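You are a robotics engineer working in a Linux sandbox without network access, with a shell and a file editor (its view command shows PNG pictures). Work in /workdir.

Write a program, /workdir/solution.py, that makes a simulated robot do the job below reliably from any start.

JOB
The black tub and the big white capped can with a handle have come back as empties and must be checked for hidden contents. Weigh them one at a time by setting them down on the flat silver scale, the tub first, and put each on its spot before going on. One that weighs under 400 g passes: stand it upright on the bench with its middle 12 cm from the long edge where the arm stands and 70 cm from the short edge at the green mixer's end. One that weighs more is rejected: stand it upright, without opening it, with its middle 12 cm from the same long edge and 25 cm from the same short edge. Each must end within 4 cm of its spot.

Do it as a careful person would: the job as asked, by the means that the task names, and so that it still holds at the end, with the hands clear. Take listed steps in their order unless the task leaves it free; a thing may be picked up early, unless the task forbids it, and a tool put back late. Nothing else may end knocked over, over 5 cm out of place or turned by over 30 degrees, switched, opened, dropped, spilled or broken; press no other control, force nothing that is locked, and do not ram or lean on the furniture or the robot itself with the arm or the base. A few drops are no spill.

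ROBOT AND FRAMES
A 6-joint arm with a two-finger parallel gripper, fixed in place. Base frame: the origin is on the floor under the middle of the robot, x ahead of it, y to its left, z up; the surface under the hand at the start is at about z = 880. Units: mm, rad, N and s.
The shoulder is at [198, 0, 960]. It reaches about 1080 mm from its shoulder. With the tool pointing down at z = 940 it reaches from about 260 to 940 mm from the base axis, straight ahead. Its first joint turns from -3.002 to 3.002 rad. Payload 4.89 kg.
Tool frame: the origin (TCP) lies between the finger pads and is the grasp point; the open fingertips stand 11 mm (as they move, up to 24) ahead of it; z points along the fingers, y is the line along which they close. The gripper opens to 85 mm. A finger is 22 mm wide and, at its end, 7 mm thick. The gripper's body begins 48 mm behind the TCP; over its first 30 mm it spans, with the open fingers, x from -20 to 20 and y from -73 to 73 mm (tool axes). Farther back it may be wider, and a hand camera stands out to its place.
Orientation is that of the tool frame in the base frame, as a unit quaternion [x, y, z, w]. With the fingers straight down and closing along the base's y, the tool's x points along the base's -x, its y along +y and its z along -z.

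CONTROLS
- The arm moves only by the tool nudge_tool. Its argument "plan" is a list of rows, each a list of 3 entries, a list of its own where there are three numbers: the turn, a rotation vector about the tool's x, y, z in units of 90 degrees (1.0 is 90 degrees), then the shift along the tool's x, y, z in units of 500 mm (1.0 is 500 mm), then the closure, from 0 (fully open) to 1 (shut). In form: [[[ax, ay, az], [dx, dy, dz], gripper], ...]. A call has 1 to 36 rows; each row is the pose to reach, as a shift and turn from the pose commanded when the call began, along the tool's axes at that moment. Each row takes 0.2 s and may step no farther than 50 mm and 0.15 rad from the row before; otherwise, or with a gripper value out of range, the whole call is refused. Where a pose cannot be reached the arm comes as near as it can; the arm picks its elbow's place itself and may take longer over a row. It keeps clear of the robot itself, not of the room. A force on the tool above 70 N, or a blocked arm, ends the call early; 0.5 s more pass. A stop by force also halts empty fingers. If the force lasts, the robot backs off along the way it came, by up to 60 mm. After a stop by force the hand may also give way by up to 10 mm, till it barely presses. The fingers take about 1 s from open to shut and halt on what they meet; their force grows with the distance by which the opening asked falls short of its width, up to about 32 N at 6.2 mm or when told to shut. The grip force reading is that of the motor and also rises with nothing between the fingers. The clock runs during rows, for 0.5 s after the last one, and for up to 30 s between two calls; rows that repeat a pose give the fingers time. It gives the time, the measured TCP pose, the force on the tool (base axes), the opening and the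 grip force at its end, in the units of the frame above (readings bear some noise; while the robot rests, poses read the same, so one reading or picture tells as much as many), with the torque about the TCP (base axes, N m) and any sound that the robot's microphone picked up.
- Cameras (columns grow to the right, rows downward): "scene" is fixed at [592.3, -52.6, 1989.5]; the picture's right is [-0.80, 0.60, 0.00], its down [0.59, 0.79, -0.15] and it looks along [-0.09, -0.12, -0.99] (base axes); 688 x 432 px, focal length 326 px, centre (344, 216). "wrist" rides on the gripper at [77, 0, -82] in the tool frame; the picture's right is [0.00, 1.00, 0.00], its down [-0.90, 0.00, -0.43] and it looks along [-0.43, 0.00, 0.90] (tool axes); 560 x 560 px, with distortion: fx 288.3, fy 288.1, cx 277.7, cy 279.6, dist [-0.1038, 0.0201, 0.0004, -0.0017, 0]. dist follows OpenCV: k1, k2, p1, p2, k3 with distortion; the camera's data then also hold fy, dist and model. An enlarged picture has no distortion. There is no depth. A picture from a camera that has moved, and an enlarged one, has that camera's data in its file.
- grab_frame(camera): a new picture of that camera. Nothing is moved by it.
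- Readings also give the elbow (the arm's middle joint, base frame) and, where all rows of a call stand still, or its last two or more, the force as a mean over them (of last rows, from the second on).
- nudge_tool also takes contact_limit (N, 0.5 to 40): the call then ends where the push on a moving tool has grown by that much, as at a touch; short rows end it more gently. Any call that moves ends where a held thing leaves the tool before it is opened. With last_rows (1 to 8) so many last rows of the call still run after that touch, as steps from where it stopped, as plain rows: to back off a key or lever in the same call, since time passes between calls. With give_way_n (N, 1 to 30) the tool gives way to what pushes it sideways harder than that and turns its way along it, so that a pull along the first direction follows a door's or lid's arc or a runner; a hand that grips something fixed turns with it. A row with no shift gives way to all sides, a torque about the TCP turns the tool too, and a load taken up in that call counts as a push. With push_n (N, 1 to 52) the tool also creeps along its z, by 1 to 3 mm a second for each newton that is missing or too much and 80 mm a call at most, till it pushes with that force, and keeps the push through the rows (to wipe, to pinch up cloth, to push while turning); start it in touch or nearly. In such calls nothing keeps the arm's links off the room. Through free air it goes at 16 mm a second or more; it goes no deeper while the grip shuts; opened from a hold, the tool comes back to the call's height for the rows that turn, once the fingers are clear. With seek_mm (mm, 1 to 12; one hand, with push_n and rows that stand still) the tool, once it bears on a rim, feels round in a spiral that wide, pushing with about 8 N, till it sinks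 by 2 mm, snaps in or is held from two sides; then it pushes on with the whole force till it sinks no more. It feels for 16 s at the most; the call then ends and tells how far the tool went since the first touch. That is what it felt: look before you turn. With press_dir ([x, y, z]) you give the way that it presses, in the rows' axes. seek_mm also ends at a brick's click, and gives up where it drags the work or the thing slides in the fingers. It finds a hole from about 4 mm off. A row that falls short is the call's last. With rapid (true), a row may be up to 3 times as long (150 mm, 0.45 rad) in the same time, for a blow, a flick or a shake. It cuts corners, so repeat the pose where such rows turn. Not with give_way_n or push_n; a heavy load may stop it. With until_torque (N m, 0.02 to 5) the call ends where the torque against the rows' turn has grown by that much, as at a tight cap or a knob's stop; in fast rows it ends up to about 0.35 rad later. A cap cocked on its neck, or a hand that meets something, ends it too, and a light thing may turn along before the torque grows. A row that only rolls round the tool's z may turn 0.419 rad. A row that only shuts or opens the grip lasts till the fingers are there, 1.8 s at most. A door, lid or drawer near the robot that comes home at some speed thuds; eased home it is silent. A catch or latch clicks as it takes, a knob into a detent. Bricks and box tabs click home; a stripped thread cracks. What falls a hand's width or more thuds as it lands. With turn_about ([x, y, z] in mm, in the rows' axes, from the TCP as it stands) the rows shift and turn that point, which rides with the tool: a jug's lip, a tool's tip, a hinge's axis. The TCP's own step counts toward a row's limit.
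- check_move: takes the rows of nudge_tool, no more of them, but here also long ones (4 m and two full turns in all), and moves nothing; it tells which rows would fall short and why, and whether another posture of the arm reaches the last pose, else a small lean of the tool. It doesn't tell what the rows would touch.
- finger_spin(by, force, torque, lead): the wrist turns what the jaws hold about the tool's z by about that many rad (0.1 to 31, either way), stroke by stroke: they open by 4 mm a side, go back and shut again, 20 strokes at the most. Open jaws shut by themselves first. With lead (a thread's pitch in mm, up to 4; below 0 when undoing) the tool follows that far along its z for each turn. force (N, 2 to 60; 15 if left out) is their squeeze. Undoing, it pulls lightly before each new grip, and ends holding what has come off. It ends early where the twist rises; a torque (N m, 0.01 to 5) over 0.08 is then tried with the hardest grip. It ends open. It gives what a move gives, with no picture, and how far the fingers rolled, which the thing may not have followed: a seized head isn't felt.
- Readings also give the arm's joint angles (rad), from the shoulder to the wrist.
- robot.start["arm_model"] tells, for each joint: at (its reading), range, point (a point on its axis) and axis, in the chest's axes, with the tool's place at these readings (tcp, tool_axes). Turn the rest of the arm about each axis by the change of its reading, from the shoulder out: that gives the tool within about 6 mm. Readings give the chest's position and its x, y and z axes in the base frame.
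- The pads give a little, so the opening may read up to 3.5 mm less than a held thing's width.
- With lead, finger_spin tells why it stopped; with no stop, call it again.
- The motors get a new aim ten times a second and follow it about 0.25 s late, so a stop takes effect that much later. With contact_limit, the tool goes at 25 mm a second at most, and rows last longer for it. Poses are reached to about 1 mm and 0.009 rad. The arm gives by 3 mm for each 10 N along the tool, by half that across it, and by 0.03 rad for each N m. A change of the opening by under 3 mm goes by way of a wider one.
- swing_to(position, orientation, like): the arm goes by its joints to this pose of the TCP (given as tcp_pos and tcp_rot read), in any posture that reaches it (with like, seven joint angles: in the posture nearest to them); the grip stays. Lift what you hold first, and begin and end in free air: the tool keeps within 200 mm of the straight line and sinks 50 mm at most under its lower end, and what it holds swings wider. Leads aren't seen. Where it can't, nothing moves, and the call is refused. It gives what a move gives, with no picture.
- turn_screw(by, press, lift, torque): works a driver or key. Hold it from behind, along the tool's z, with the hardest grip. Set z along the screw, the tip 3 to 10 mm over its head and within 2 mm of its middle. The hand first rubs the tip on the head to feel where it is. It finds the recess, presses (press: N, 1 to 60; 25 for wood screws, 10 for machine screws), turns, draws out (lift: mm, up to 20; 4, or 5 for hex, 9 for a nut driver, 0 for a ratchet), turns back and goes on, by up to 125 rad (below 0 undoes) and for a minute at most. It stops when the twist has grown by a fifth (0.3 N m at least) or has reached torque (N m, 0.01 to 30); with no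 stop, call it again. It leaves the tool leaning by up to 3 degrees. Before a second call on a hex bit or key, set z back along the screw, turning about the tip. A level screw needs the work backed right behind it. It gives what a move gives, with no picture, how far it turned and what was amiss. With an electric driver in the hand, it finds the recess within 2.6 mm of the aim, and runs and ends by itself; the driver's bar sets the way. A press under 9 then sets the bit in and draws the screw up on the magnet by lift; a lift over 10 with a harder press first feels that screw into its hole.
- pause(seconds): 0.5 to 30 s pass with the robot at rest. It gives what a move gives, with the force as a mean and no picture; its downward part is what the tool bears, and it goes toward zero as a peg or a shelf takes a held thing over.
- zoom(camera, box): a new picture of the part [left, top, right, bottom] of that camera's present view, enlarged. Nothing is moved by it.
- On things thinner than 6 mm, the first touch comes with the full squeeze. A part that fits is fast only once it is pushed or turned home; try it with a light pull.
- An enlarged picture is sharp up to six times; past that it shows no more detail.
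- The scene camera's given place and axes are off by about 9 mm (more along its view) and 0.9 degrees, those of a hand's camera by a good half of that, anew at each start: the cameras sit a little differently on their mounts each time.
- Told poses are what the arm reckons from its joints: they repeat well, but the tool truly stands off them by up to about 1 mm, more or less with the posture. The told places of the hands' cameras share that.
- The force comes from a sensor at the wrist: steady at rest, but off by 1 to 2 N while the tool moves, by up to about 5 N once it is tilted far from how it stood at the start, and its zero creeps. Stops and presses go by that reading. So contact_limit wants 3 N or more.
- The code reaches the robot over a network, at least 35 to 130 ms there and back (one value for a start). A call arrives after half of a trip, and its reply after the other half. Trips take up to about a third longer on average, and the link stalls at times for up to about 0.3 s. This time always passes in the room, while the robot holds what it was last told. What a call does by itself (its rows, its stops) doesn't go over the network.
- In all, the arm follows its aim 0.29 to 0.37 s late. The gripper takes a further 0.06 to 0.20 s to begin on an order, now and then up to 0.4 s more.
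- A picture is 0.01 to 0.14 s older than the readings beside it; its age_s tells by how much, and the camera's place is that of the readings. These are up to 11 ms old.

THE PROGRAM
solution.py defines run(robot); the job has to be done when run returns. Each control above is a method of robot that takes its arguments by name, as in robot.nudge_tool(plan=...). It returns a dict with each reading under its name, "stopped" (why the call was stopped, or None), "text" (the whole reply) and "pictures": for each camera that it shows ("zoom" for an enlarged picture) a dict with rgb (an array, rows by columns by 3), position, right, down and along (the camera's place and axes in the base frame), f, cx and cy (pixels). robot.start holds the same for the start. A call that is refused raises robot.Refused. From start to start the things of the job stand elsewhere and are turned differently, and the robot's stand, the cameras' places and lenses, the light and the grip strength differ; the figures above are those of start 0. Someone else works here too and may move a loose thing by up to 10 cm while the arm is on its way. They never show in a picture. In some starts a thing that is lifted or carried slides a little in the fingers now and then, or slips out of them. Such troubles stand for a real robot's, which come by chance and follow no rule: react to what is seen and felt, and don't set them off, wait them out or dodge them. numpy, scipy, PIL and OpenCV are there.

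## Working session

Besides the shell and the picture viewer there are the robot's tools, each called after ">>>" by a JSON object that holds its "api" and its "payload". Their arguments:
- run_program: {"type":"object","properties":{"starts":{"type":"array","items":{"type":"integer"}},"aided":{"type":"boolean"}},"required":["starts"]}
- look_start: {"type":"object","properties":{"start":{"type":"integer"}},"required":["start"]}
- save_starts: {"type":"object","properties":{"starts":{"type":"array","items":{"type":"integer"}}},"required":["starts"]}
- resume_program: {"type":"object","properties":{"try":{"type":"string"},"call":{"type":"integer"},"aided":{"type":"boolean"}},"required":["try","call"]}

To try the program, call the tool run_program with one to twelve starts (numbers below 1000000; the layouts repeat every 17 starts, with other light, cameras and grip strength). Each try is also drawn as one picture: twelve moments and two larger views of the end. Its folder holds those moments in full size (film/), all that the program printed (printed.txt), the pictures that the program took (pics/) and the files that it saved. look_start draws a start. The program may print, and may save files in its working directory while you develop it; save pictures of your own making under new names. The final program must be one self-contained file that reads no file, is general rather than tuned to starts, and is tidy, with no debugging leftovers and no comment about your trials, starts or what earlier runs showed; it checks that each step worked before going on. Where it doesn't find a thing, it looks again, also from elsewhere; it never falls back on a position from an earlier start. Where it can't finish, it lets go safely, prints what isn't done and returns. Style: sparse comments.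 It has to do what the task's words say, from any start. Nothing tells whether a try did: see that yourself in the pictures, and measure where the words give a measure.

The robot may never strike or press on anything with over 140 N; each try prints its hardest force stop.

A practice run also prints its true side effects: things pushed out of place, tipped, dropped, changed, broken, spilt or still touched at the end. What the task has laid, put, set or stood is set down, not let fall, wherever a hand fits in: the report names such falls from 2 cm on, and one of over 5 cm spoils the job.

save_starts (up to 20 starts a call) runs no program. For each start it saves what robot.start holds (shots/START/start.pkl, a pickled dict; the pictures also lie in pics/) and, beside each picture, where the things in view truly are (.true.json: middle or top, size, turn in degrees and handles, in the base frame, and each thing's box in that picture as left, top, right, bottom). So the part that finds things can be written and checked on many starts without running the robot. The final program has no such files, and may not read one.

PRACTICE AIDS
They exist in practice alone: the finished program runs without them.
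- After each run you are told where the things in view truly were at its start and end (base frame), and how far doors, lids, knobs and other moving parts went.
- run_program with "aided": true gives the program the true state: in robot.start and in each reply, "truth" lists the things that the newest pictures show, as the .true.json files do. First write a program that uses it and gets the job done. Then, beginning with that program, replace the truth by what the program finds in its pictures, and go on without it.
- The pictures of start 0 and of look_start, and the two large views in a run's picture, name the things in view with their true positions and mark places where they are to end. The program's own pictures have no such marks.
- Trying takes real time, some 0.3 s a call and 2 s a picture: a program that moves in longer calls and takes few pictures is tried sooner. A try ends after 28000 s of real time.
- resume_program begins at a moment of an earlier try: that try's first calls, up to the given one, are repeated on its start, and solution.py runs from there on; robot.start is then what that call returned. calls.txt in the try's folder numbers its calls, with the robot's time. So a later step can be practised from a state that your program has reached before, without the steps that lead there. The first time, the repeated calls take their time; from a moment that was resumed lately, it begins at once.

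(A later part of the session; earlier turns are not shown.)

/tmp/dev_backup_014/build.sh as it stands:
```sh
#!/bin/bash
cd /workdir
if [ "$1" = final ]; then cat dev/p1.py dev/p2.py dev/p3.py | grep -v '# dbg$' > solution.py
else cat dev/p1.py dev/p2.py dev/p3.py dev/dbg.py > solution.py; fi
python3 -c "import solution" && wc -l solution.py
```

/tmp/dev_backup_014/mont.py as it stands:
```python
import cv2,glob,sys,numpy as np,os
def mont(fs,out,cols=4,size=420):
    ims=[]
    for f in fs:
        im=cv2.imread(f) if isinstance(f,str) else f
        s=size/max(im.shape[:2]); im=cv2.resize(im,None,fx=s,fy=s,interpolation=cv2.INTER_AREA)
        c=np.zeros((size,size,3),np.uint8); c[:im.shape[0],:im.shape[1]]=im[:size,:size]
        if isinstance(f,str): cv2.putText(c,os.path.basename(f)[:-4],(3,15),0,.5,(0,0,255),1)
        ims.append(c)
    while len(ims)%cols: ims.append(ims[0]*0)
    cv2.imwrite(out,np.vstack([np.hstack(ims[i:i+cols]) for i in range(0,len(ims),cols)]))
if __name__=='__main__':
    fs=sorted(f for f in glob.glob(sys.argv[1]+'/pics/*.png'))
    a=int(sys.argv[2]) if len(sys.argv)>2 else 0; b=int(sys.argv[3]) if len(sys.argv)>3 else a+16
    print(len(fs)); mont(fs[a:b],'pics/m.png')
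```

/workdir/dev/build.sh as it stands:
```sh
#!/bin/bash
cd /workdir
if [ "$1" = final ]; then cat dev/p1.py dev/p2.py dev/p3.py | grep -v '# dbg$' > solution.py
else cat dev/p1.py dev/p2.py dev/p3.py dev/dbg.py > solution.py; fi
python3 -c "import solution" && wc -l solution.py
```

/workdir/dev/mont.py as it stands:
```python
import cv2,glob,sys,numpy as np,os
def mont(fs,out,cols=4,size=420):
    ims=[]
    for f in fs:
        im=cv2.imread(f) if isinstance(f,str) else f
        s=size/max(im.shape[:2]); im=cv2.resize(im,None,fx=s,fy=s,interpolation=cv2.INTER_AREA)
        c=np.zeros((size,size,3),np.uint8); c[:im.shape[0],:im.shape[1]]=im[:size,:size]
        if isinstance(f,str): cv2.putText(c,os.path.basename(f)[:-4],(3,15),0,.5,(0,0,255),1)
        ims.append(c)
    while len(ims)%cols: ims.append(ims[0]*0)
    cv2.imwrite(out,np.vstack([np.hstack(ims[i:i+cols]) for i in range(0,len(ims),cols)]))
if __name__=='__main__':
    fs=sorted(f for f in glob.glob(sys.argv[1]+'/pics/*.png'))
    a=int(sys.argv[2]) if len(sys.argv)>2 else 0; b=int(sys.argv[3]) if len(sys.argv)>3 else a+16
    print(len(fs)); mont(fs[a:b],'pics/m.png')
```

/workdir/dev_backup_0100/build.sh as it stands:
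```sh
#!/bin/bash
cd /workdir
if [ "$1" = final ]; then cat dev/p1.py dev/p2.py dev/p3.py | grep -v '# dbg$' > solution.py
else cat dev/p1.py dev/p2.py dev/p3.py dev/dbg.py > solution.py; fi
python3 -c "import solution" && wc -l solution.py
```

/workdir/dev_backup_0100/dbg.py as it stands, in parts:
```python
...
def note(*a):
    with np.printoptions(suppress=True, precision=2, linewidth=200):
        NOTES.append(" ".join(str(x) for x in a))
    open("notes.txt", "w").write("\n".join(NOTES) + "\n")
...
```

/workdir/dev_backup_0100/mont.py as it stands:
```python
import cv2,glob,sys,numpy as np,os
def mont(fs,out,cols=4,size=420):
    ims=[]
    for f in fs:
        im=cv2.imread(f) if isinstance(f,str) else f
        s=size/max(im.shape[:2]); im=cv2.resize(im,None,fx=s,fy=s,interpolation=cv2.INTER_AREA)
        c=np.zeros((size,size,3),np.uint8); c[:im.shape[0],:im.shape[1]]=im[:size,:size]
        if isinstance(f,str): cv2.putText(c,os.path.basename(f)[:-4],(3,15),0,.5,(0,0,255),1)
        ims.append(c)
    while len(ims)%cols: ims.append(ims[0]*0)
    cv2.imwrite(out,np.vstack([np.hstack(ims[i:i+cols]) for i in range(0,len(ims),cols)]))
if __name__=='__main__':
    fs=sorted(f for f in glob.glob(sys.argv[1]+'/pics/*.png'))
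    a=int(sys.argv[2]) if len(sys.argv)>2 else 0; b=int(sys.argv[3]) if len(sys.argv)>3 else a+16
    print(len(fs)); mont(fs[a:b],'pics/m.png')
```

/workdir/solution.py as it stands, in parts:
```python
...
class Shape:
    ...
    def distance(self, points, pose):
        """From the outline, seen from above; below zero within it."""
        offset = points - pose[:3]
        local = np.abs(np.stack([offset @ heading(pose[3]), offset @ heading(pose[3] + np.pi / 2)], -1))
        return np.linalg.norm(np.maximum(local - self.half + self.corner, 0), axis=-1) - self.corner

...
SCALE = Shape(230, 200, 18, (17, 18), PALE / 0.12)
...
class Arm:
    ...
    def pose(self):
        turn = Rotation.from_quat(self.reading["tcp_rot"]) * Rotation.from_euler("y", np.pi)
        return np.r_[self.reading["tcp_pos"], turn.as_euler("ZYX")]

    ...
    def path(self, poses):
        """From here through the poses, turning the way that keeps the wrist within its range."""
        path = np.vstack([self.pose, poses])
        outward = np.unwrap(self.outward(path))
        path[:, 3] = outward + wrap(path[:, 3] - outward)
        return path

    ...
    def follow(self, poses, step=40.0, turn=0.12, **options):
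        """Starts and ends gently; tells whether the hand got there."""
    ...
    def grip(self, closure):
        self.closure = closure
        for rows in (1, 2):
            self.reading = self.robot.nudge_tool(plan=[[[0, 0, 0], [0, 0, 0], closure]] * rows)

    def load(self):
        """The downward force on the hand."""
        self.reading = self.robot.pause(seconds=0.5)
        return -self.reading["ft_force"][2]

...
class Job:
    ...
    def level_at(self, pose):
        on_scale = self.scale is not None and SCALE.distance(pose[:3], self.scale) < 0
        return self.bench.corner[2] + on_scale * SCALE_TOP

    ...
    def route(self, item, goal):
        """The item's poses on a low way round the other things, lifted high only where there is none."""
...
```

```bash
cd /workdir && python3 - <<'EOF'
import sys; sys.path.insert(0,'dev')
from mont import mont
fs=[f'runs/021_start211/pics/{n}_wrist.png' for n in (246,248,255,263)]+[f'runs/021_start205/pics/{n}_wrist.png' for n in (304,306,318,321)]+[f'runs/021_start207/pics/{n}_wrist.png' for n in (245,247,259,262)]
mont(fs,'pics/m.png',4,380)
EOF
dev/build.sh; cp solution.py /tmp/dbg_solution.py
```

```text
1057 solution.py
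```

View /workdir/pics/m.png

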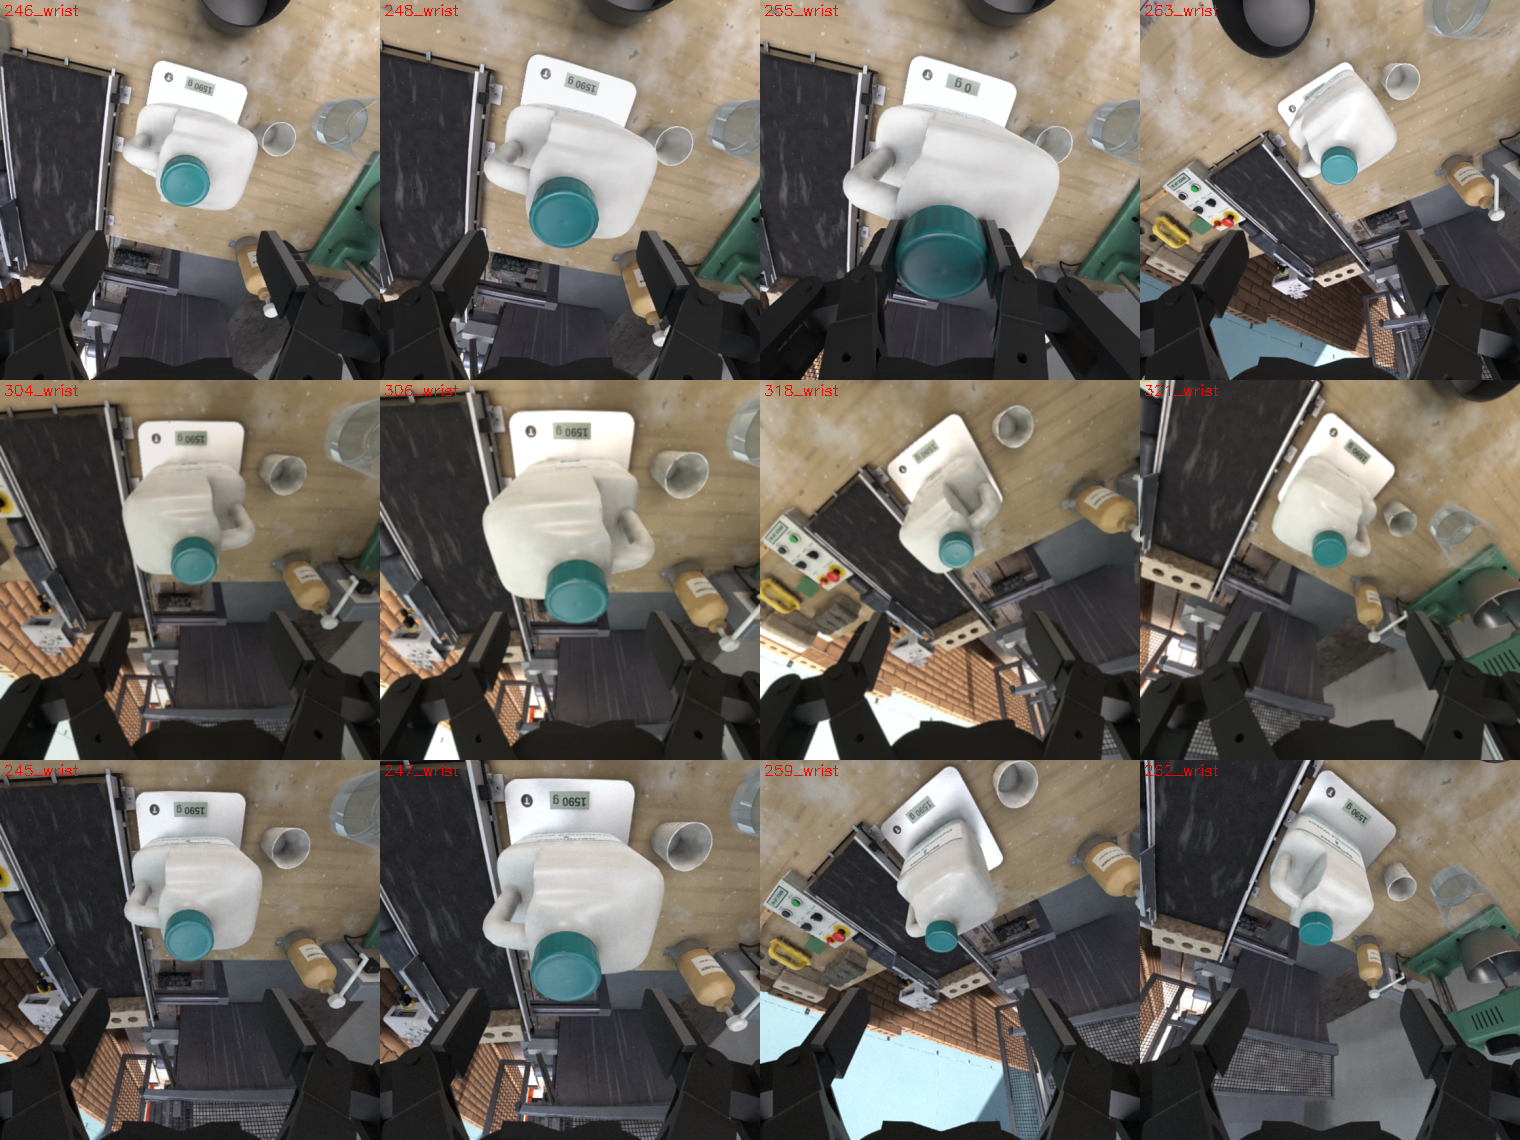

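>>> {"api": "run_program", "payload": {"starts": [205,207,211]}}

```text
start 205: the program ran to its end; ended at 384 s after 270 calls; force stops 0; side effects: none; picture: runs/023_start205/film.png
truly, at the start (base frame, mm): mortar tub middle [135.0, -477.0, 928.0], turned -152.0 degrees; kitchen scale pan top [569.0, -496.0, 898.0], turned -135.0 degrees; bench front strip top [265.0, -308.0, 880.0], turned -135.0 degrees; deionised water jug middle [625.0, 2.0, 1014.0], turned 19.0 degrees; lid middle [625.0, 2.0, 1140.0], turned 19.0 degrees; measuring jug middle [715.0, -175.0, 952.0], turned 45.0 degrees; dosing cup middle [652.0, -338.0, 923.0], turned -135.0 degrees; kitchen scale tare button middle [449.0, -467.0, 899.0], slid to -0.0 (shut 0.0, open 2.0); kitchen scale middle [557.0, -483.0, 889.0], turned -135.0 degrees
truly, at the end (base frame, mm): mortar tub middle [353.0, -207.0, 928.0], turned -153.0 degrees; kitchen scale pan top [569.0, -496.0, 898.0], turned -135.0 degrees; bench front strip top [265.0, -308.0, 880.0], turned -135.0 degrees; deionised water jug middle [676.0, 108.0, 1014.0], turned 78.0 degrees; lid middle [676.0, 108.0, 1140.0], turned 78.0 degrees; mixer switch middle [902.0, 31.0, 1157.0], turned to -60.0 degrees (shut -60.0, open 60.0); mixer head middle [1015.0, -81.0, 1180.0], slid to 0.0 (shut 0.0, open 170.0); measuring jug middle [715.0, -175.0, 952.0], turned 45.0 degrees
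truly, parts that move: kitchen scale tare button slides from 0 (shut) to 2 (open) mm: -0 at the start, -0 to -0 on the way, -0 at the end; plasticiser pump slides from 0 (shut) to 13 (open) mm: -0 at the start, -0 to -0 on the way, -0 at the end; mixer switch turns from -60 (shut) to 60 (open) degrees: -60 at the start, -60 to -60 on the way, -60 at the end; mixer head slides from 0 (shut) to 170 (open) mm: 0 at the start, 0 to 0 on the way, 0 at the end; mixer paddle turns from 0 (shut) to 360 (open) degrees: -0 at the start, -0 to -0 on the way, -0 at the end; belt start button slides from 0 (shut) to 4 (open) mm: -0 at the start, -0 to -0 on the way, -0 at the end; belt stop button slides from 0 (shut) to 4 (open) mm: -0 at the start, -0 to -0 on the way, -0 at the end; belt direction switch turns from -35 (shut) to 35 (open) degrees: -35 at the start, -35 to -35 on the way, -35 at the end
The tub weighs 140 g: passed.
The can weighs 1590 g: rejected.
Both are weighed and stand on their spots.

start 207: the program ran to its end; ended at 467 s after 312 calls; force stops 0; side effects: none; picture: runs/023_start207/film.png
truly, at the start (base frame, mm): mortar tub middle [200.0, -484.0, 928.0], turned 131.0 degrees; kitchen scale pan top [598.0, -537.0, 898.0], turned -135.0 degrees; bench front strip top [301.0, -343.0, 880.0], turned -135.0 degrees; deionised water jug middle [593.0, -170.0, 1014.0], turned -133.0 degrees; lid middle [593.0, -170.0, 1140.0], turned -133.0 degrees
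truly, at the end (base frame, mm): mortar tub middle [387.0, -252.0, 928.0], turned 119.0 degrees; kitchen scale pan top [598.0, -537.0, 898.0], turned -135.0 degrees; bench front strip top [301.0, -343.0, 880.0], turned -135.0 degrees; deionised water jug middle [707.0, 70.0, 1014.0], turned -103.0 degrees; lid middle [707.0, 70.0, 1140.0], turned -103.0 degrees; mixer switch middle [938.0, -4.0, 1157.0], turned to -60.0 degrees (shut -60.0, open 60.0); mixer head middle [1050.0, -117.0, 1180.0], slid to 0.0 (shut 0.0, open 170.0); measuring jug middle [744.0, -217.0, 952.0], turned 45.0 degrees
truly, parts that move: kitchen scale tare button slides from 0 (shut) to 2 (open) mm: -0 at the start, -0 to -0 on the way, -0 at the end; mixer switch turns from -60 (shut) to 60 (open) degrees: -60 at the start, -60 to -60 on the way, -60 at the end; mixer head slides from 0 (shut) to 170 (open) mm: 0 at the start, 0 to 0 on the way, 0 at the end; belt start button slides from 0 (shut) to 4 (open) mm: -0 at the start, -0 to -0 on the way, -0 at the end; belt direction switch turns from -35 (shut) to 35 (open) degrees: -35 at the start, -35 to -35 on the way, -35 at the end; belt stop button slides from 0 (shut) to 4 (open) mm: -0 at the start, -0 to -0 on the way, -0 at the end; belt speed switch turns from -35 (shut) to 35 (open) degrees: -35 at the start, -35 to -35 on the way, -35 at the end; emergency stop slides from 0 (shut) to 7 (open) mm: 0 at the start, 0 to 0 on the way, 0 at the end
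The tub weighs 140 g: passed.
The can weighs 1590 g: rejected.
Both are weighed and stand on their spots.

start 211: the program ran to its end; ended at 430 s after 295 calls; force stops 0; side effects: none; picture: runs/023_start211/film.png
truly, at the start (base frame, mm): mortar tub middle [242.0, -519.0, 928.0], turned 162.0 degrees; kitchen scale pan top [573.0, -460.0, 898.0], turned -135.0 degrees; bench front strip top [301.0, -343.0, 880.0], turned -135.0 degrees; deionised water jug middle [537.0, 5.0, 1014.0], turned -134.0 degrees; lid middle [537.0, 5.0, 1140.0], turned -134.0 degrees; measuring jug middle [719.0, -139.0, 952.0], turned 45.0 degrees; dosing cup middle [656.0, -302.0, 923.0], turned -135.0 degrees; kitchen scale tare button middle [453.0, -431.0, 899.0], slid to -0.0 (shut 0.0, open 2.0); kitchen scale middle [560.0, -447.0, 889.0], turned -135.0 degrees
truly, at the end (base frame, mm): mortar tub middle [390.0, -247.0, 928.0], turned 160.0 degrees; kitchen scale pan top [573.0, -460.0, 898.0], turned -135.0 degrees; bench front strip top [301.0, -343.0, 880.0], turned -135.0 degrees; deionised water jug middle [706.0, 74.0, 1014.0], turned -118.0 degrees; lid middle [706.0, 74.0, 1140.0], turned -118.0 degrees; mixer switch middle [938.0, -4.0, 1157.0], turned to -60.0 degrees (shut -60.0, open 60.0); measuring jug middle [719.0, -139.0, 952.0], turned 45.0 degrees; mixer head middle [1050.0, -117.0, 1180.0], slid to 0.0 (shut 0.0, open 170.0)
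truly, parts that move: kitchen scale tare button slides from 0 (shut) to 2 (open) mm: -0 at the start, -0 to -0 on the way, -0 at the end; mixer switch turns from -60 (shut) to 60 (open) degrees: -60 at the start, -60 to -60 on the way, -60 at the end; mixer head slides from 0 (shut) to 170 (open) mm: 0 at the start, 0 to 0 on the way, 0 at the end; belt start button slides from 0 (shut) to 4 (open) mm: -0 at the start, -0 to -0 on the way, -0 at the end; belt direction switch turns from -35 (shut) to 35 (open) degrees: -35 at the start, -35 to -35 on the way, -35 at the end; belt stop button slides from 0 (shut) to 4 (open) mm: -0 at the start, -0 to -0 on the way, -0 at the end; emergency stop slides from 0 (shut) to 7 (open) mm: 0 at the start, 0 to 0 on the way, 0 at the end; belt speed switch turns from -35 (shut) to 35 (open) degrees: -35 at the start, -35 to -35 on the way, -35 at the end
The tub weighs 140 g: passed.
The can weighs 1590 g: rejected.
Both are weighed and stand on their spots.
```

```bash
cd /workdir; wc -l solution.py; for s in 205 207 211; do echo == $s; find runs/023_start$s -name notes.txt -exec grep -v -E "^  check|^ see|^display|^scale match|^  bears" {} \; | cut -c1-200; done
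```

```text
1057 solution.py
== 205
mount [-5.8 -3.5 -1.7] 880.1 long -45.0 237.0 0.31
things [ 133.  -477.8  880.     0. ] [625.3   2.2 880.    0.3] [ 557.1  -481.72  880.      5.49]
short -761.0 0.54 [766. 370. 880.]
located tub [ 136.2 -476.2  880.     0. ] free [ 0.  -0.6 -2.4] 2
route 73 tightest 35.0 at ends [35. 46.]
grip [-45.   0.  -7.] to -45.0 cost 1
 gap 4.1 21.6
 stage 1 75 True sag -6.0 4.1 [-0.3, -0.9, -2.1]
 felt 2.4
 stage 13 75 True sag -6.0 4.1 [-0.4, -0.8, -2.3]
 stage 26 75 True sag -5.0 4.1 [0.2, -1.0, -2.1]
 stage 38 75 True sag -0.5 4.1 [0.7, -1.1, -1.9]
 stage 50 75 True sag -5.5 4.1 [-0.6, 0.2, -2.6]
 stage 63 75 True sag -1.0 4.1 [-0.2, -0.3, -2.0]
 stage 75 75 True sag -4.5 4.1 [0.4, 0.5, -1.6]
 touch at 0.7 True
located tub [ 575.2 -495.7  898.     0. ] free [ 0.3 -0.6 -1.2] 2
located tub [ 575.2 -495.7  898.     0. ] free [ 0.7 -0.4 -1.7] 2
route 48 tightest 28.0 at ends [54. 28.]
grip [-30.   0.  -7.] to -30.0 cost 0
 gap 4.9 22.5
 stage 1 50 True sag 3.0 4.9 [-0.6, -0.6, -2.7]
 felt 2.4
 stage 13 50 True sag 5.5 4.9 [0.5, -0.4, -1.7]
 stage 26 50 True sag 6.0 4.9 [1.1, -0.7, -2.1]
 stage 38 50 True sag 7.0 4.9 [0.4, -0.8, -2.0]
 stage 50 50 True sag 6.5 4.9 [-0.1, -0.5, -2.0]
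 touch at 4.7 True
located tub [ 354.2 -206.3  880.     0. ] free [ 0.  -0.2 -2. ] 2
things [ 355.4 -207.8  880.     0. ] [625.6   2.5 880.    0.3] [ 557.1  -481.72  880.      5.49]
located can [625.    2.2 880.    0.3] free [ 1.8  0.  -3.3] 2
route 71 tightest 42.0 at ends [79. 42.]
grip [300.   0.   0.] to 330.0 cost 15
 gap 46.7 24.0
 stage 1 73 True sag -0.5 46.7 [1.1, -0.4, -15.6]
 felt 15.3
 stage 13 73 True sag 0.0 46.7 [0.3, 0.5, -16.0]
 stage 25 73 True sag 0.5 46.7 [0.4, -0.2, -15.9]
 stage 37 73 True sag 0.5 46.7 [0.3, 0.3, -15.0]
 stage 49 73 True sag 0.5 46.7 [-0.5, 0.6, -16.3]
 stage 61 73 True sag 1.0 46.7 [-0.3, 0.4, -15.9]
 stage 73 73 True sag 1.0 46.7 [0.1, 0.1, -16.0]
 touch at 1.5 True
located can [ 566.6 -491.4  898.     0.9] free [ 0.9 -0.6 -2.1] 2
located can [ 566.6 -491.4  898.     0.9] free [ 0.9 -1.2 -2. ] 2
route 81 tightest 39.0 at ends [39. 98.]
grip [315. -12.   0.] to 345.0 cost 40
 gap 47.5 24.2
 stage 1 83 True sag -0.5 47.5 [0.4, -0.4, -15.7]
 felt 16.2
 stage 13 83 True sag 0.0 47.5 [0.8, -1.2, -14.9]
 stage 24 83 True sag 0.0 47.5 [1.2, -0.1, -15.4]
 stage 36 83 True sag 0.5 47.5 [0.5, -0.5, -15.5]
 stage 48 83 True sag 0.0 47.5 [0.4, 0.6, -15.0]
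 stage 60 83 True sag 0.0 47.5 [0.0, -1.2, -15.7]
 stage 71 83 True sag -0.5 47.5 [0.9, 0.2, -15.3]
 stage 83 83 True sag -0.5 47.5 [0.3, -0.8, -15.4]
 touch at 0.8 True
located can [676.2 108.9 880.    1.3] free [ 1.5  0.6 -3.6] 2
located tub [ 353.9 -206.6  880.     0. ] free [ 0.   0.  -2.4] 2
located can [675.6 108.9 880.    1.3] free [ 1.8  0.3 -2.9] 2
== 207
mount [ 1.6  0.9 11. ] 879.2 long -45.0 287.0 0.34
things [ 196.8 -487.4  880.     0. ] [ 593.1 -172.   880.     4. ] [ 584.17 -526.07  880.      5.5 ]
short -757.0 0.56 [798. 332. 880.]
located tub [ 198.5 -485.4  880.     0. ] free [ 0.1 -0.4 -0.4] 2
route 67 tightest 48.0 at ends [66. 48.]
grip [270.   0.   7.] to 270.0 cost 6
 gap 5.2 39.3
 stage 1 69 True sag 1.0 5.2 [-0.3, 0.0, -1.4]
 felt 1.7
 stage 12 69 True sag 1.5 5.2 [-0.1, 0.1, -1.3]
 stage 24 69 True sag 2.0 5.2 [-0.2, 0.2, -1.4]
 lost hold stopped in row 9: the held thing left the tool; the commanded pose is now the measured one 0.0 [ 426. -363.  934.    0.]
located tub [ 407.9 -367.   880.     0. ] free [0. 0. 1.] 2
route 35 tightest 48.0 at ends [70. 48.]
grip [270.   0.   7.] to 270.0 cost 10
 gap 5.2 39.1
 stage 1 37 True sag 0.5 5.2 [0.1, -0.2, -1.4]
 felt 1.9
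 lost hold stopped in row 9: the held thing left the tool; the commanded pose is now the measured one 0.0 [ 493. -394.  946.    0.]
located tub [ 434.8 -368.5  880.     0. ] free [-0.7  1.2 -0.1] 2
route 33 tightest 48.0 at ends [70. 48.]
grip [270.   0.   7.] to 270.0 cost 10
 gap 5.2 39.1
 stage 1 35 True sag -2.0 5.2 [-0.3, -0.3, -1.3]
 felt 2.3
 stage 12 35 True sag -2.5 5.2 [-0.3, -0.1, -1.2]
 stage 24 35 True sag -2.0 5.2 [-0.9, -0.5, -1.2]
 stage 35 35 True sag -3.0 5.2 [-0.3, -0.2, -1.6]
 touch at 2.1 True
located tub [ 594.  -540.3  898.     0. ] free [ 0.6 -1.6 -1.2] 2
located tub [ 593.5 -541.8  898.     0. ] free [ 1.3  0.  -1.7] 2
route 48 tightest 44.0 at ends [48. 44.]
grip [270.   0.   7.] to 270.0 cost 15
 gap 4.3 38.0
 stage 1 50 True sag -3.5 4.3 [-0.6, -0.3, -1.5]
 felt 1.6
 stage 13 50 True sag -3.0 4.3 [-0.2, -0.7, -1.0]
 stage 26 50 True sag -3.0 4.3 [-0.5, -0.7, -1.3]
 stage 38 50 True sag -2.5 4.3 [-0.3, -0.5, -1.1]
 stage 50 50 True sag -2.0 4.3 [-0.4, -0.5, -1.3]
 touch at 1.8 True
located tub [ 385.4 -253.   880.     0. ] free [ 0.3 -0.4 -0.4] 2
things [ 385.8 -255.2  880.     0. ] [ 593.  -172.4  880.     3.9] [ 584.17 -525.87  880.      5.5 ]
located can [ 592.4 -172.1  880.     3.9] free [ 1.7 -0.3 -3.5] 2
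route 50 tightest 28.0 at ends [28. 48.]
grip [315. -12.   0.] to 315.0 cost 34
 gap 47.5 39.3
 stage 1 52 True sag -0.5 47.5 [0.6, -0.2, -16.3]
 felt 16.0
 stage 14 52 True sag 0.0 47.5 [0.6, 0.0, -16.0]
 stage 26 52 True sag -0.5 47.5 [1.0, -0.6, -15.2]
 stage 39 52 True sag 0.0 47.5 [0.6, 0.0, -15.6]
 stage 52 52 True sag -1.0 47.5 [0.2, 0.0, -15.3]
 touch at 1.0 True
located can [ 595.2 -541.8  898.     4. ] free [ 0.9 -0.6 -0.6] 2
located can [ 595.2 -542.1  898.     4. ] free [ 0.9 -0.6 -0.6] 2
route 84 tightest 42.0 at ends [ 48. 103.]
grip [315. -12.   0.] to 345.0 cost 41
 gap 47.5 39.9
 stage 1 86 True sag -0.5 47.5 [0.3, -0.2, -15.7]
 felt 15.5
 stage 13 86 True sag 1.0 47.5 [0.1, -0.2, -15.9]
 stage 25 86 True sag 0.5 47.5 [0.1, -0.5, -15.1]
 stage 37 86 True sag 1.0 47.5 [0.3, -0.4, -15.2]
 stage 50 86 True sag 0.5 47.5 [0.3, -0.6, -15.5]
 stage 62 86 True sag 0.5 47.5 [0.6, -0.1, -15.7]
 stage 74 86 True sag 0.5 47.5 [-0.1, -0.5, -15.6]
 stage 86 86 True sag 0.5 47.5 [0.4, -0.3, -16.1]
 touch at 1.6 True
located can [706.6  68.5 880.    4.5] free [ 1.5  0.4 -3.3] 2
located tub [ 385.4 -253.   880.     0. ] free [ 0.4 -0.3 -0.6] 2
located can [706.   68.5 880.    4.5] free [ 2.   0.3 -3.4] 2
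== 211
mount [3.4 0.3 8.8] 880.1 long -45.0 287.0 0.26
things [ 242.1 -516.8  880.     0. ] [536.4   5.3 880.    3.9] [ 559.  -446.4  880.     5.5]
short -759.0 0.54 [800. 334. 880.]
located tub [ 239.8 -516.7  880.     0. ] free [ 0.9 -1.8 -3.2] 2
route 60 tightest 24.0 at ends [24. 57.]
grip [-45.   0.  -7.] to -45.0 cost 1
 gap 3.3 15.6
 stage 1 62 True sag -0.5 2.6 [-0.5, -0.1, -1.4]
 felt 1.7
 stage 13 62 True sag 0.5 2.6 [-0.1, -0.7, -1.5]
 stage 25 62 True sag 1.0 2.6 [-0.4, -0.4, -1.7]
 stage 38 62 True sag 1.0 2.6 [-0.6, -0.3, -1.6]
 stage 50 62 True sag 5.0 2.6 [-0.5, -0.4, -1.3]
 stage 62 62 True sag 5.5 2.6 [-0.7, -0.4, -1.3]
 touch at 6.1 True
located tub [ 572.1 -458.   898.     0. ] free [ 0.3 -0.3 -0.3] 2
located tub [ 572.1 -458.   898.     0. ] free [-0.3 -0.3  0.3] 2
route 38 tightest 56.0 at ends [ 57. 119.]
grip [-75.   0.  -7.] to -75.0 cost 10
located tub [ 550.8 -437.1  898.     0. ] free [ 0.   0.4 -0.2] 2
route 34 tightest 49.0 at ends [ 49. 119.]
grip [330.   0.   7.] to 330.0 cost 2
 gap 5.6 19.3
 stage 1 36 True sag -2.0 5.3 [0.0, -0.7, -1.9]
 felt 1.0
 stage 13 36 True sag -2.0 5.3 [-0.4, -0.6, -1.3]
 stage 24 36 True sag -1.5 5.3 [-0.4, -0.9, -1.6]
 stage 36 36 True sag -2.0 5.3 [-0.3, -0.9, -1.6]
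 touch at 2.5 True
located tub [ 388.9 -247.   880.     0. ] free [ 0.  -0.3 -0. ] 2
things [ 390.7 -248.8  880.     0. ] [536.5   5.4 880.    3.9] [ 559.  -446.7  880.     5.5]
located can [535.8   4.5 880.    4. ] free [ 1.5  0.4 -2.9] 2
route 59 tightest 26.0 at ends [117.  48.]
grip [330.   0.   0.] to 330.0 cost 3
 gap 46.9 19.4
 lost hold stopped in row 10: the held thing left the tool; the commanded pose is now the measured one 0.0 [536.   4. 927.   4.]
located can [535.2   0.3 880.    4. ] free [ 1.7  0.4 -3.1] 2
route 59 tightest 26.0 at ends [117.  48.]
grip [330.   0.   0.] to 330.0 cost 3
 gap 46.9 19.5
 stage 1 61 True sag 0.0 46.9 [-1.2, -0.5, -16.0]
 felt 15.9
 stage 13 61 True sag 0.0 46.9 [-0.5, 0.0, -15.4]
 stage 25 61 True sag -1.5 46.9 [-0.9, -0.4, -15.7]
 stage 37 61 True sag 0.5 46.9 [-0.7, -0.6, -15.4]
 stage 49 61 True sag -1.0 46.9 [-0.9, 0.0, -15.7]
 stage 61 61 True sag -1.5 46.9 [-1.2, -0.5, -15.8]
 touch at 1.5 True
located can [ 571.9 -459.4  898.     3.9] free [ 1.  -0.6 -2.2] 2
located can [ 571.9 -459.4  898.     3.9] free [ 1.3 -0.7 -2.3] 2
route 79 tightest 25.0 at ends [48. 65.]
grip [330.   0.   0.] to 345.0 cost 14
 gap 46.9 19.6
 stage 1 81 True sag 1.0 46.9 [-0.7, -0.4, -16.2]
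 felt 16.4
 stage 14 81 True sag 1.0 46.9 [-0.6, -0.9, -15.9]
 stage 28 81 True sag -1.5 46.9 [-1.1, -0.8, -15.4]
 stage 41 81 True sag -1.5 46.9 [-0.8, -0.6, -15.7]
 stage 54 81 True sag 0.0 46.9 [-0.4, -1.0, -15.7]
 stage 68 81 True sag 4.0 46.9 [-1.0, -1.2, -16.0]
 stage 81 81 True sag -1.0 46.9 [-1.0, -0.5, -16.0]
 touch at 1.4 True
located can [705.2  73.6 880.    4.2] free [ 1.7  0.  -3.1] 2
located tub [ 388.6 -247.3  880.     0. ] free [ 0.3 -0.3 -0.3] 2
located can [705.2  73.6 880.    4.2] free [ 1.8  0.  -3.2] 2
```

```bash
cd /workdir && cat > dev/inject.py <<'EOF'


_carry = Job.carry
DONE = set()
RNG = []
def carry(self, item, route, hands):
    if not RNG:
        RNG.append(np.random.default_rng(int(abs(self.robot.start["tcp_pos"][0]) * 10)))
    d = SCALE.distance(route[:, :3], self.scale)
    key = (item.name, bool(d[0] < 0))
    if key not in DONE and (d[0] < 0) != (d[-1] < 0):
        DONE.add(key)
        want = RNG[0].uniform(-20, 55)
        i = 1 + np.abs(d[1:-1] - want).argmin()
        self.arm.follow(hands[1:2], step=8)
        item.felt = self.arm.load() - self.arm.unloaded
        if i > 1:
            self.arm.follow(hands[2:i + 1], step=20, turn=0.08)
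        item.pose = route[i].copy()
        note("INJECT drop", item.name, "edge distance", round(d[i]), item.pose.round(1))
        self.arm.grip(0.0)
        item.pose[2] = self.level_at(item.pose)
        return
    _carry(self, item, route, hands)
Job.carry = carry
EOF
dev/build.sh && cat dev/inject.py >> solution.py && python3 -c "import solution"; cat dev/sum.sh dev/sum.py
```

```text
1057 solution.py
#!/bin/bash
for d in /workdir/runs/$1_*; do echo "== ${d##*/}: $(python3 /workdir/dev/sum.py $d)"; done
import sys,re
L=open(sys.argv[1]+'/notes.txt').read().split('\n')
out=[];sags=[];checks=0;loc=[];see=[]
for l in L:
    w=l.split()
    if not w: continue
    if w[0]=='stage': sags.append(float(w[5])); 
    if w[0]=='stage' and w[3]!='True': out.append('NOT ARRIVED '+l)
    elif w[0]=='check': checks+=1
    elif w[0]=='located': loc.append(float(w[-2]))
    elif w[0]=='see': see.append(float(w[-1]))
    elif w[0]=='route': out.append('| r'+w[3][:-2])
    elif w[0]=='grip' and 'cost' in w: out.append('c'+w[-1])
    elif w[0]=='touch': out.append((f'sag{max(sags):.0f} ' if sags else '')+'t'+w[2]+('' if w[3]=='True' else '!')); sags=[]
    elif l.startswith(' scale under'): out.append('su'+w[-1])
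    elif w[0]=='scale' and float(w[-1])<0.55: out.append(l)
    elif w[0]=='mount': out.append('long'+w[-3]+'/'+w[-1])
    elif w[0]=='short': out.append('short'+w[2])
    elif w[0]=='display' and w[1] not in('0','140','1590'): out.append(l)
    elif w[0] not in('stage','things','display','bears','felt','gap','scale'): out.append(l[:120])
print(' '.join(out),f'|| checks {checks} loc>={min(loc,default=0)} see>={min(see,default=0)}')
```

>>> {"api": "run_program", "payload": {"starts": [204,206,208,210,213,215]}}

```text
start 204: the program ran to its end; ended at 603 s after 437 calls; force stops 0; side effects: water can was dropped, not set down; picture: runs/024_start204/film.png
truly, at the start (base frame, mm): mortar tub middle [344.0, -260.0, 928.0], turned -94.0 degrees; kitchen scale pan top [721.0, -537.0, 898.0], turned -135.0 degrees; bench front strip top [336.0, -308.0, 880.0], turned -135.0 degrees; deionised water jug middle [747.0, 13.0, 1014.0], turned -87.0 degrees; lid middle [747.0, 13.0, 1140.0], turned -87.0 degrees
truly, at the end (base frame, mm): mortar tub middle [433.0, -219.0, 928.0], turned -73.0 degrees; kitchen scale pan top [721.0, -538.0, 898.0], turned -135.0 degrees; bench front strip top [336.0, -308.0, 880.0], turned -135.0 degrees; deionised water jug middle [635.0, -323.0, 1022.0], turned -89.0 degrees; lid middle [627.0, -308.0, 1147.0], turned -89.0 degrees; dosing cup middle [804.0, -380.0, 923.0], turned -135.0 degrees; plasticiser pump middle [968.0, -416.0, 1085.0], slid to -0.0 (shut 0.0, open 13.0); kitchen scale tare button middle [601.0, -509.0, 899.0], slid to -0.0 (shut 0.0, open 2.0); measuring jug middle [867.0, -217.0, 952.0], turned 45.0 degrees
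truly, parts that move: kitchen scale tare button slides from 0 (shut) to 2 (open) mm: -0 at the start, -0 to -0 on the way, -0 at the end; mixer switch turns from -60 (shut) to 60 (open) degrees: -60 at the start, -60 to -60 on the way, -60 at the end; belt start button slides from 0 (shut) to 4 (open) mm: -0 at the start, -0 to -0 on the way, -0 at the end; belt direction switch turns from -35 (shut) to 35 (open) degrees: -35 at the start, -35 to -35 on the way, -35 at the end; plasticiser pump slides from 0 (shut) to 13 (open) mm: -0 at the start, -0 to -0 on the way, -0 at the end; emergency stop slides from 0 (shut) to 7 (open) mm: 0 at the start, 0 to 0 on the way, 0 at the end; belt speed switch turns from -35 (shut) to 35 (open) degrees: -35 at the start, -35 to -35 on the way, -35 at the end; mixer head slides from 0 (shut) to 170 (open) mm: 0 at the start, 0 to 0 on the way, 0 at the end
The tub weighs 140 g: passed.
Not finished: the can could not be brought to its place.
Not on the right spot: the can.

start 206: the program ran to its end; ended at 511 s after 361 calls; force stops 0; side effects: none; picture: runs/024_start206/film.png
truly, at the start (base frame, mm): mortar tub middle [124.0, -545.0, 928.0], turned 33.0 degrees; kitchen scale pan top [533.0, -490.0, 898.0], turned -135.0 degrees; bench front strip top [230.0, -343.0, 880.0], turned -135.0 degrees; deionised water jug middle [573.0, -39.0, 1014.0], turned 27.0 degrees; lid middle [573.0, -39.0, 1140.0], turned 27.0 degrees; mixer switch middle [867.0, -4.0, 1157.0], turned to -60.0 degrees (shut -60.0, open 60.0)
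truly, at the end (base frame, mm): mortar tub middle [309.0, -251.0, 928.0], turned 30.0 degrees; kitchen scale pan top [529.0, -491.0, 898.0], turned -137.0 degrees; bench front strip top [230.0, -343.0, 880.0], turned -135.0 degrees; deionised water jug middle [633.0, 70.0, 1014.0], turned 78.0 degrees; lid middle [633.0, 70.0, 1140.0], turned 78.0 degrees; mixer switch middle [867.0, -4.0, 1157.0], turned to -60.0 degrees (shut -60.0, open 60.0); measuring jug middle [679.0, -170.0, 952.0], turned 45.0 degrees; mixer head middle [980.0, -117.0, 1180.0], slid to 0.0 (shut 0.0, open 170.0)
truly, parts that move: mixer switch turns from -60 (shut) to 60 (open) degrees: -60 at the start, -60 to -60 on the way, -60 at the end; kitchen scale tare button slides from 0 (shut) to 2 (open) mm: -0 at the start, -0 to -0 on the way, -0 at the end; plasticiser pump slides from 0 (shut) to 13 (open) mm: -0 at the start, -0 to -0 on the way, -0 at the end; mixer head slides from 0 (shut) to 170 (open) mm: 0 at the start, 0 to 0 on the way, 0 at the end; mixer paddle turns from 0 (shut) to 360 (open) degrees: -0 at the start, -0 to -0 on the way, -0 at the end; belt start button slides from 0 (shut) to 4 (open) mm: -0 at the start, -0 to -0 on the way, -0 at the end; belt direction switch turns from -35 (shut) to 35 (open) degrees: -35 at the start, -35 to -35 on the way, -35 at the end; belt stop button slides from 0 (shut) to 4 (open) mm: -0 at the start, -0 to -0 on the way, -0 at the end
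The tub weighs 140 g: passed.
The can weighs 1590 g: rejected.
Both are weighed and stand on their spots.

start 208: the program ran to its end; ended at 478 s after 317 calls; force stops 0; side effects: water can tipped; water can was dropped, not set down; picture: runs/024_start208/film.png
truly, at the start (base frame, mm): mortar tub middle [358.0, -348.0, 928.0], turned 119.0 degrees; kitchen scale pan top [680.0, -496.0, 898.0], turned -135.0 degrees; bench front strip top [301.0, -272.0, 880.0], turned -135.0 degrees; deionised water jug middle [539.0, 13.0, 1014.0], turned -158.0 degrees; lid middle [539.0, 13.0, 1140.0], turned -158.0 degrees
truly, at the end (base frame, mm): mortar tub middle [296.0, 149.0, 48.0], turned 8.0 degrees; kitchen scale pan top [680.0, -496.0, 898.0], turned -135.0 degrees; bench front strip top [301.0, -272.0, 880.0], turned -135.0 degrees; deionised water jug middle [428.0, -257.0, 939.0], turned -137.0 degrees; mixer switch middle [938.0, 67.0, 1157.0], turned to -60.0 degrees (shut -60.0, open 60.0)
truly, parts that move: kitchen scale tare button slides from 0 (shut) to 2 (open) mm: -0 at the start, -0 to -0 on the way, -0 at the end; mixer switch turns from -60 (shut) to 60 (open) degrees: -60 at the start, -60 to -60 on the way, -60 at the end; mixer head slides from 0 (shut) to 170 (open) mm: 0 at the start, 0 to 0 on the way, 0 at the end; plasticiser pump slides from 0 (shut) to 13 (open) mm: -0 at the start, -0 to -0 on the way, -0 at the end; belt start button slides from 0 (shut) to 4 (open) mm: -0 at the start, -0 to -0 on the way, -0 at the end; belt direction switch turns from -35 (shut) to 35 (open) degrees: -35 at the start, -35 to -35 on the way, -35 at the end; emergency stop slides from 0 (shut) to 7 (open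) mm: 0 at the start, 0 to 0 on the way, 0 at the end; feed power switch turns from 0 (shut) to 90 (open) degrees: 90 at the start, 90 to 90 on the way, 90 at the end
The tub weighs 140 g: passed.
Not finished: the tub is not to be found standing on the bench.
Not on the right spot: the can.

start 210: the program ran to its end; ended at 706 s after 469 calls; force stops 0; side effects: none; picture: runs/024_start210/film.png
truly, at the start (base frame, mm): mortar tub middle [346.0, -408.0, 928.0], turned 154.0 degrees; kitchen scale pan top [629.0, -515.0, 898.0], turned -135.0 degrees; bench front strip top [336.0, -378.0, 880.0], turned -135.0 degrees; deionised water jug middle [622.0, -42.0, 1014.0], turned 3.0 degrees; lid middle [622.0, -42.0, 1140.0], turned 3.0 degrees; kitchen scale tare button middle [509.0, -487.0, 899.0], slid to -0.0 (shut 0.0, open 2.0); dosing cup middle [711.0, -358.0, 923.0], turned -135.0 degrees
truly, at the end (base frame, mm): mortar tub middle [411.0, -285.0, 928.0], turned 157.0 degrees; kitchen scale pan top [634.0, -519.0, 898.0], turned -135.0 degrees; bench front strip top [336.0, -378.0, 880.0], turned -135.0 degrees; deionised water jug middle [742.0, 37.0, 1014.0], turned 77.0 degrees; lid middle [742.0, 37.0, 1140.0], turned 77.0 degrees; mixer switch middle [973.0, -40.0, 1157.0], turned to -60.0 degrees (shut -60.0, open 60.0); measuring jug middle [775.0, -195.0, 952.0], turned 45.0 degrees; mixer head middle [1086.0, -152.0, 1180.0], slid to 0.0 (shut 0.0, open 170.0)
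truly, parts that move: kitchen scale tare button slides from 0 (shut) to 2 (open) mm: -0 at the start, -0 to -0 on the way, -0 at the end; mixer switch turns from -60 (shut) to 60 (open) degrees: -60 at the start, -60 to -60 on the way, -60 at the end; belt start button slides from 0 (shut) to 4 (open) mm: -0 at the start, -0 to -0 on the way, -0 at the end; plasticiser pump slides from 0 (shut) to 13 (open) mm: -0 at the start, -0 to -0 on the way, -0 at the end; belt direction switch turns from -35 (shut) to 35 (open) degrees: -35 at the start, -35 to -35 on the way, -35 at the end; emergency stop slides from 0 (shut) to 7 (open) mm: 0 at the start, 0 to 0 on the way, 0 at the end; belt stop button slides from 0 (shut) to 4 (open) mm: -0 at the start, -0 to -0 on the way, -0 at the end; mixer paddle turns from 0 (shut) to 360 (open) degrees: -0 at the start, -0 to -0 on the way, -0 at the end
The tub weighs 140 g: passed.
The can weighs 1590 g: rejected.
Both are weighed and stand on their spots.

start 213: the program ran to its end; ended at 583 s after 387 calls; force stops 0; side effects: none; picture: runs/024_start213/film.png
truly, at the start (base frame, mm): mortar tub middle [147.0, -488.0, 928.0], turned -36.0 degrees; kitchen scale pan top [634.0, -521.0, 898.0], turned -135.0 degrees; bench front strip top [265.0, -308.0, 880.0], turned -135.0 degrees; deionised water jug middle [495.0, -4.0, 1014.0], turned 142.0 degrees; kitchen scale tare button middle [515.0, -493.0, 899.0], slid to -0.0 (shut 0.0, open 2.0); belt start button middle [175.0, -679.0, 943.0], slid to -0.0 (shut 0.0, open 4.0); belt direction switch middle [220.0, -723.0, 944.0], turned to -35.0 degrees (shut -35.0, open 35.0); emergency stop middle [276.0, -779.0, 961.0], slid to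 0.0 (shut 0.0, open 7.0)
truly, at the end (base frame, mm): mortar tub middle [351.0, -212.0, 928.0], turned -45.0 degrees; kitchen scale pan top [635.0, -521.0, 898.0], turned -135.0 degrees; bench front strip top [265.0, -308.0, 880.0], turned -135.0 degrees; deionised water jug middle [686.0, 103.0, 1014.0], turned 75.0 degrees; lid middle [686.0, 103.0, 1140.0], turned 75.0 degrees; mixer switch middle [902.0, 31.0, 1157.0], turned to -60.0 degrees (shut -60.0, open 60.0); mixer head middle [1015.0, -81.0, 1180.0], slid to 0.0 (shut 0.0, open 170.0)
truly, parts that move: kitchen scale tare button slides from 0 (shut) to 2 (open) mm: -0 at the start, -0 to -0 on the way, -0 at the end; belt start button slides from 0 (shut) to 4 (open) mm: -0 at the start, -0 to -0 on the way, -0 at the end; belt direction switch turns from -35 (shut) to 35 (open) degrees: -35 at the start, -35 to -35 on the way, -35 at the end; emergency stop slides from 0 (shut) to 7 (open) mm: 0 at the start, 0 to 0 on the way, 0 at the end; plasticiser pump slides from 0 (shut) to 13 (open) mm: -0 at the start, -0 to -0 on the way, -0 at the end; mixer switch turns from -60 (shut) to 60 (open) degrees: -60 at the start, -60 to -60 on the way, -60 at the end; mixer head slides from 0 (shut) to 170 (open) mm: 0 at the start, 0 to 0 on the way, 0 at the end; mixer paddle turns from 0 (shut) to 360 (open) degrees: -0 at the start, -0 to -0 on the way, -0 at the end
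The tub weighs 140 g: passed.
The can weighs 1590 g: rejected.
Both are weighed and stand on their spots.

start 215: the program ran to its end; ended at 684 s after 489 calls; force stops 0; side effects: water can tipped; picture: runs/024_start215/film.png
truly, at the start (base frame, mm): mortar tub middle [87.0, -558.0, 928.0], turned 146.0 degrees; kitchen scale pan top [560.0, -575.0, 898.0], turned -135.0 degrees; bench front strip top [265.0, -378.0, 880.0], turned -135.0 degrees; deionised water jug middle [610.0, -62.0, 1014.0], turned -109.0 degrees; lid middle [610.0, -62.0, 1140.0], turned -109.0 degrees; measuring jug middle [707.0, -255.0, 952.0], turned 45.0 degrees; mixer switch middle [902.0, -39.0, 1157.0], turned to -60.0 degrees (shut -60.0, open 60.0); dosing cup middle [643.0, -418.0, 923.0], turned -135.0 degrees
truly, at the end (base frame, mm): kitchen scale pan top [559.0, -576.0, 898.0], turned -135.0 degrees; bench front strip top [265.0, -378.0, 880.0], turned -135.0 degrees; deionised water jug middle [316.0, -354.0, 939.0], turned -131.0 degrees; mixer switch middle [902.0, -39.0, 1157.0], turned to -60.0 degrees (shut -60.0, open 60.0)
truly, parts that move: mixer switch turns from -60 (shut) to 60 (open) degrees: -60 at the start, -60 to -60 on the way, -60 at the end; kitchen scale tare button slides from 0 (shut) to 2 (open) mm: -0 at the start, -0 to -0 on the way, -0 at the end; plasticiser pump slides from 0 (shut) to 13 (open) mm: -0 at the start, -0 to -0 on the way, -0 at the end; mixer head slides from 0 (shut) to 170 (open) mm: 0 at the start, 0 to 0 on the way, 0 at the end; mixer paddle turns from 0 (shut) to 360 (open) degrees: -0 at the start, -0 to -0 on the way, -0 at the end; belt start button slides from 0 (shut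) to 4 (open) mm: -0 at the start, -0 to -0 on the way, -0 at the end; belt stop button slides from 0 (shut) to 4 (open) mm: -0 at the start, -0 to -0 on the way, -0 at the end; belt direction switch turns from -35 (shut) to 35 (open) degrees: -35 at the start, -35 to -35 on the way, -35 at the end
The tub weighs 140 g: passed.
The can weighs 1590 g: rejected.
Not finished: the tub is not to be found standing on the bench.
Not on the right spot: the can.
```

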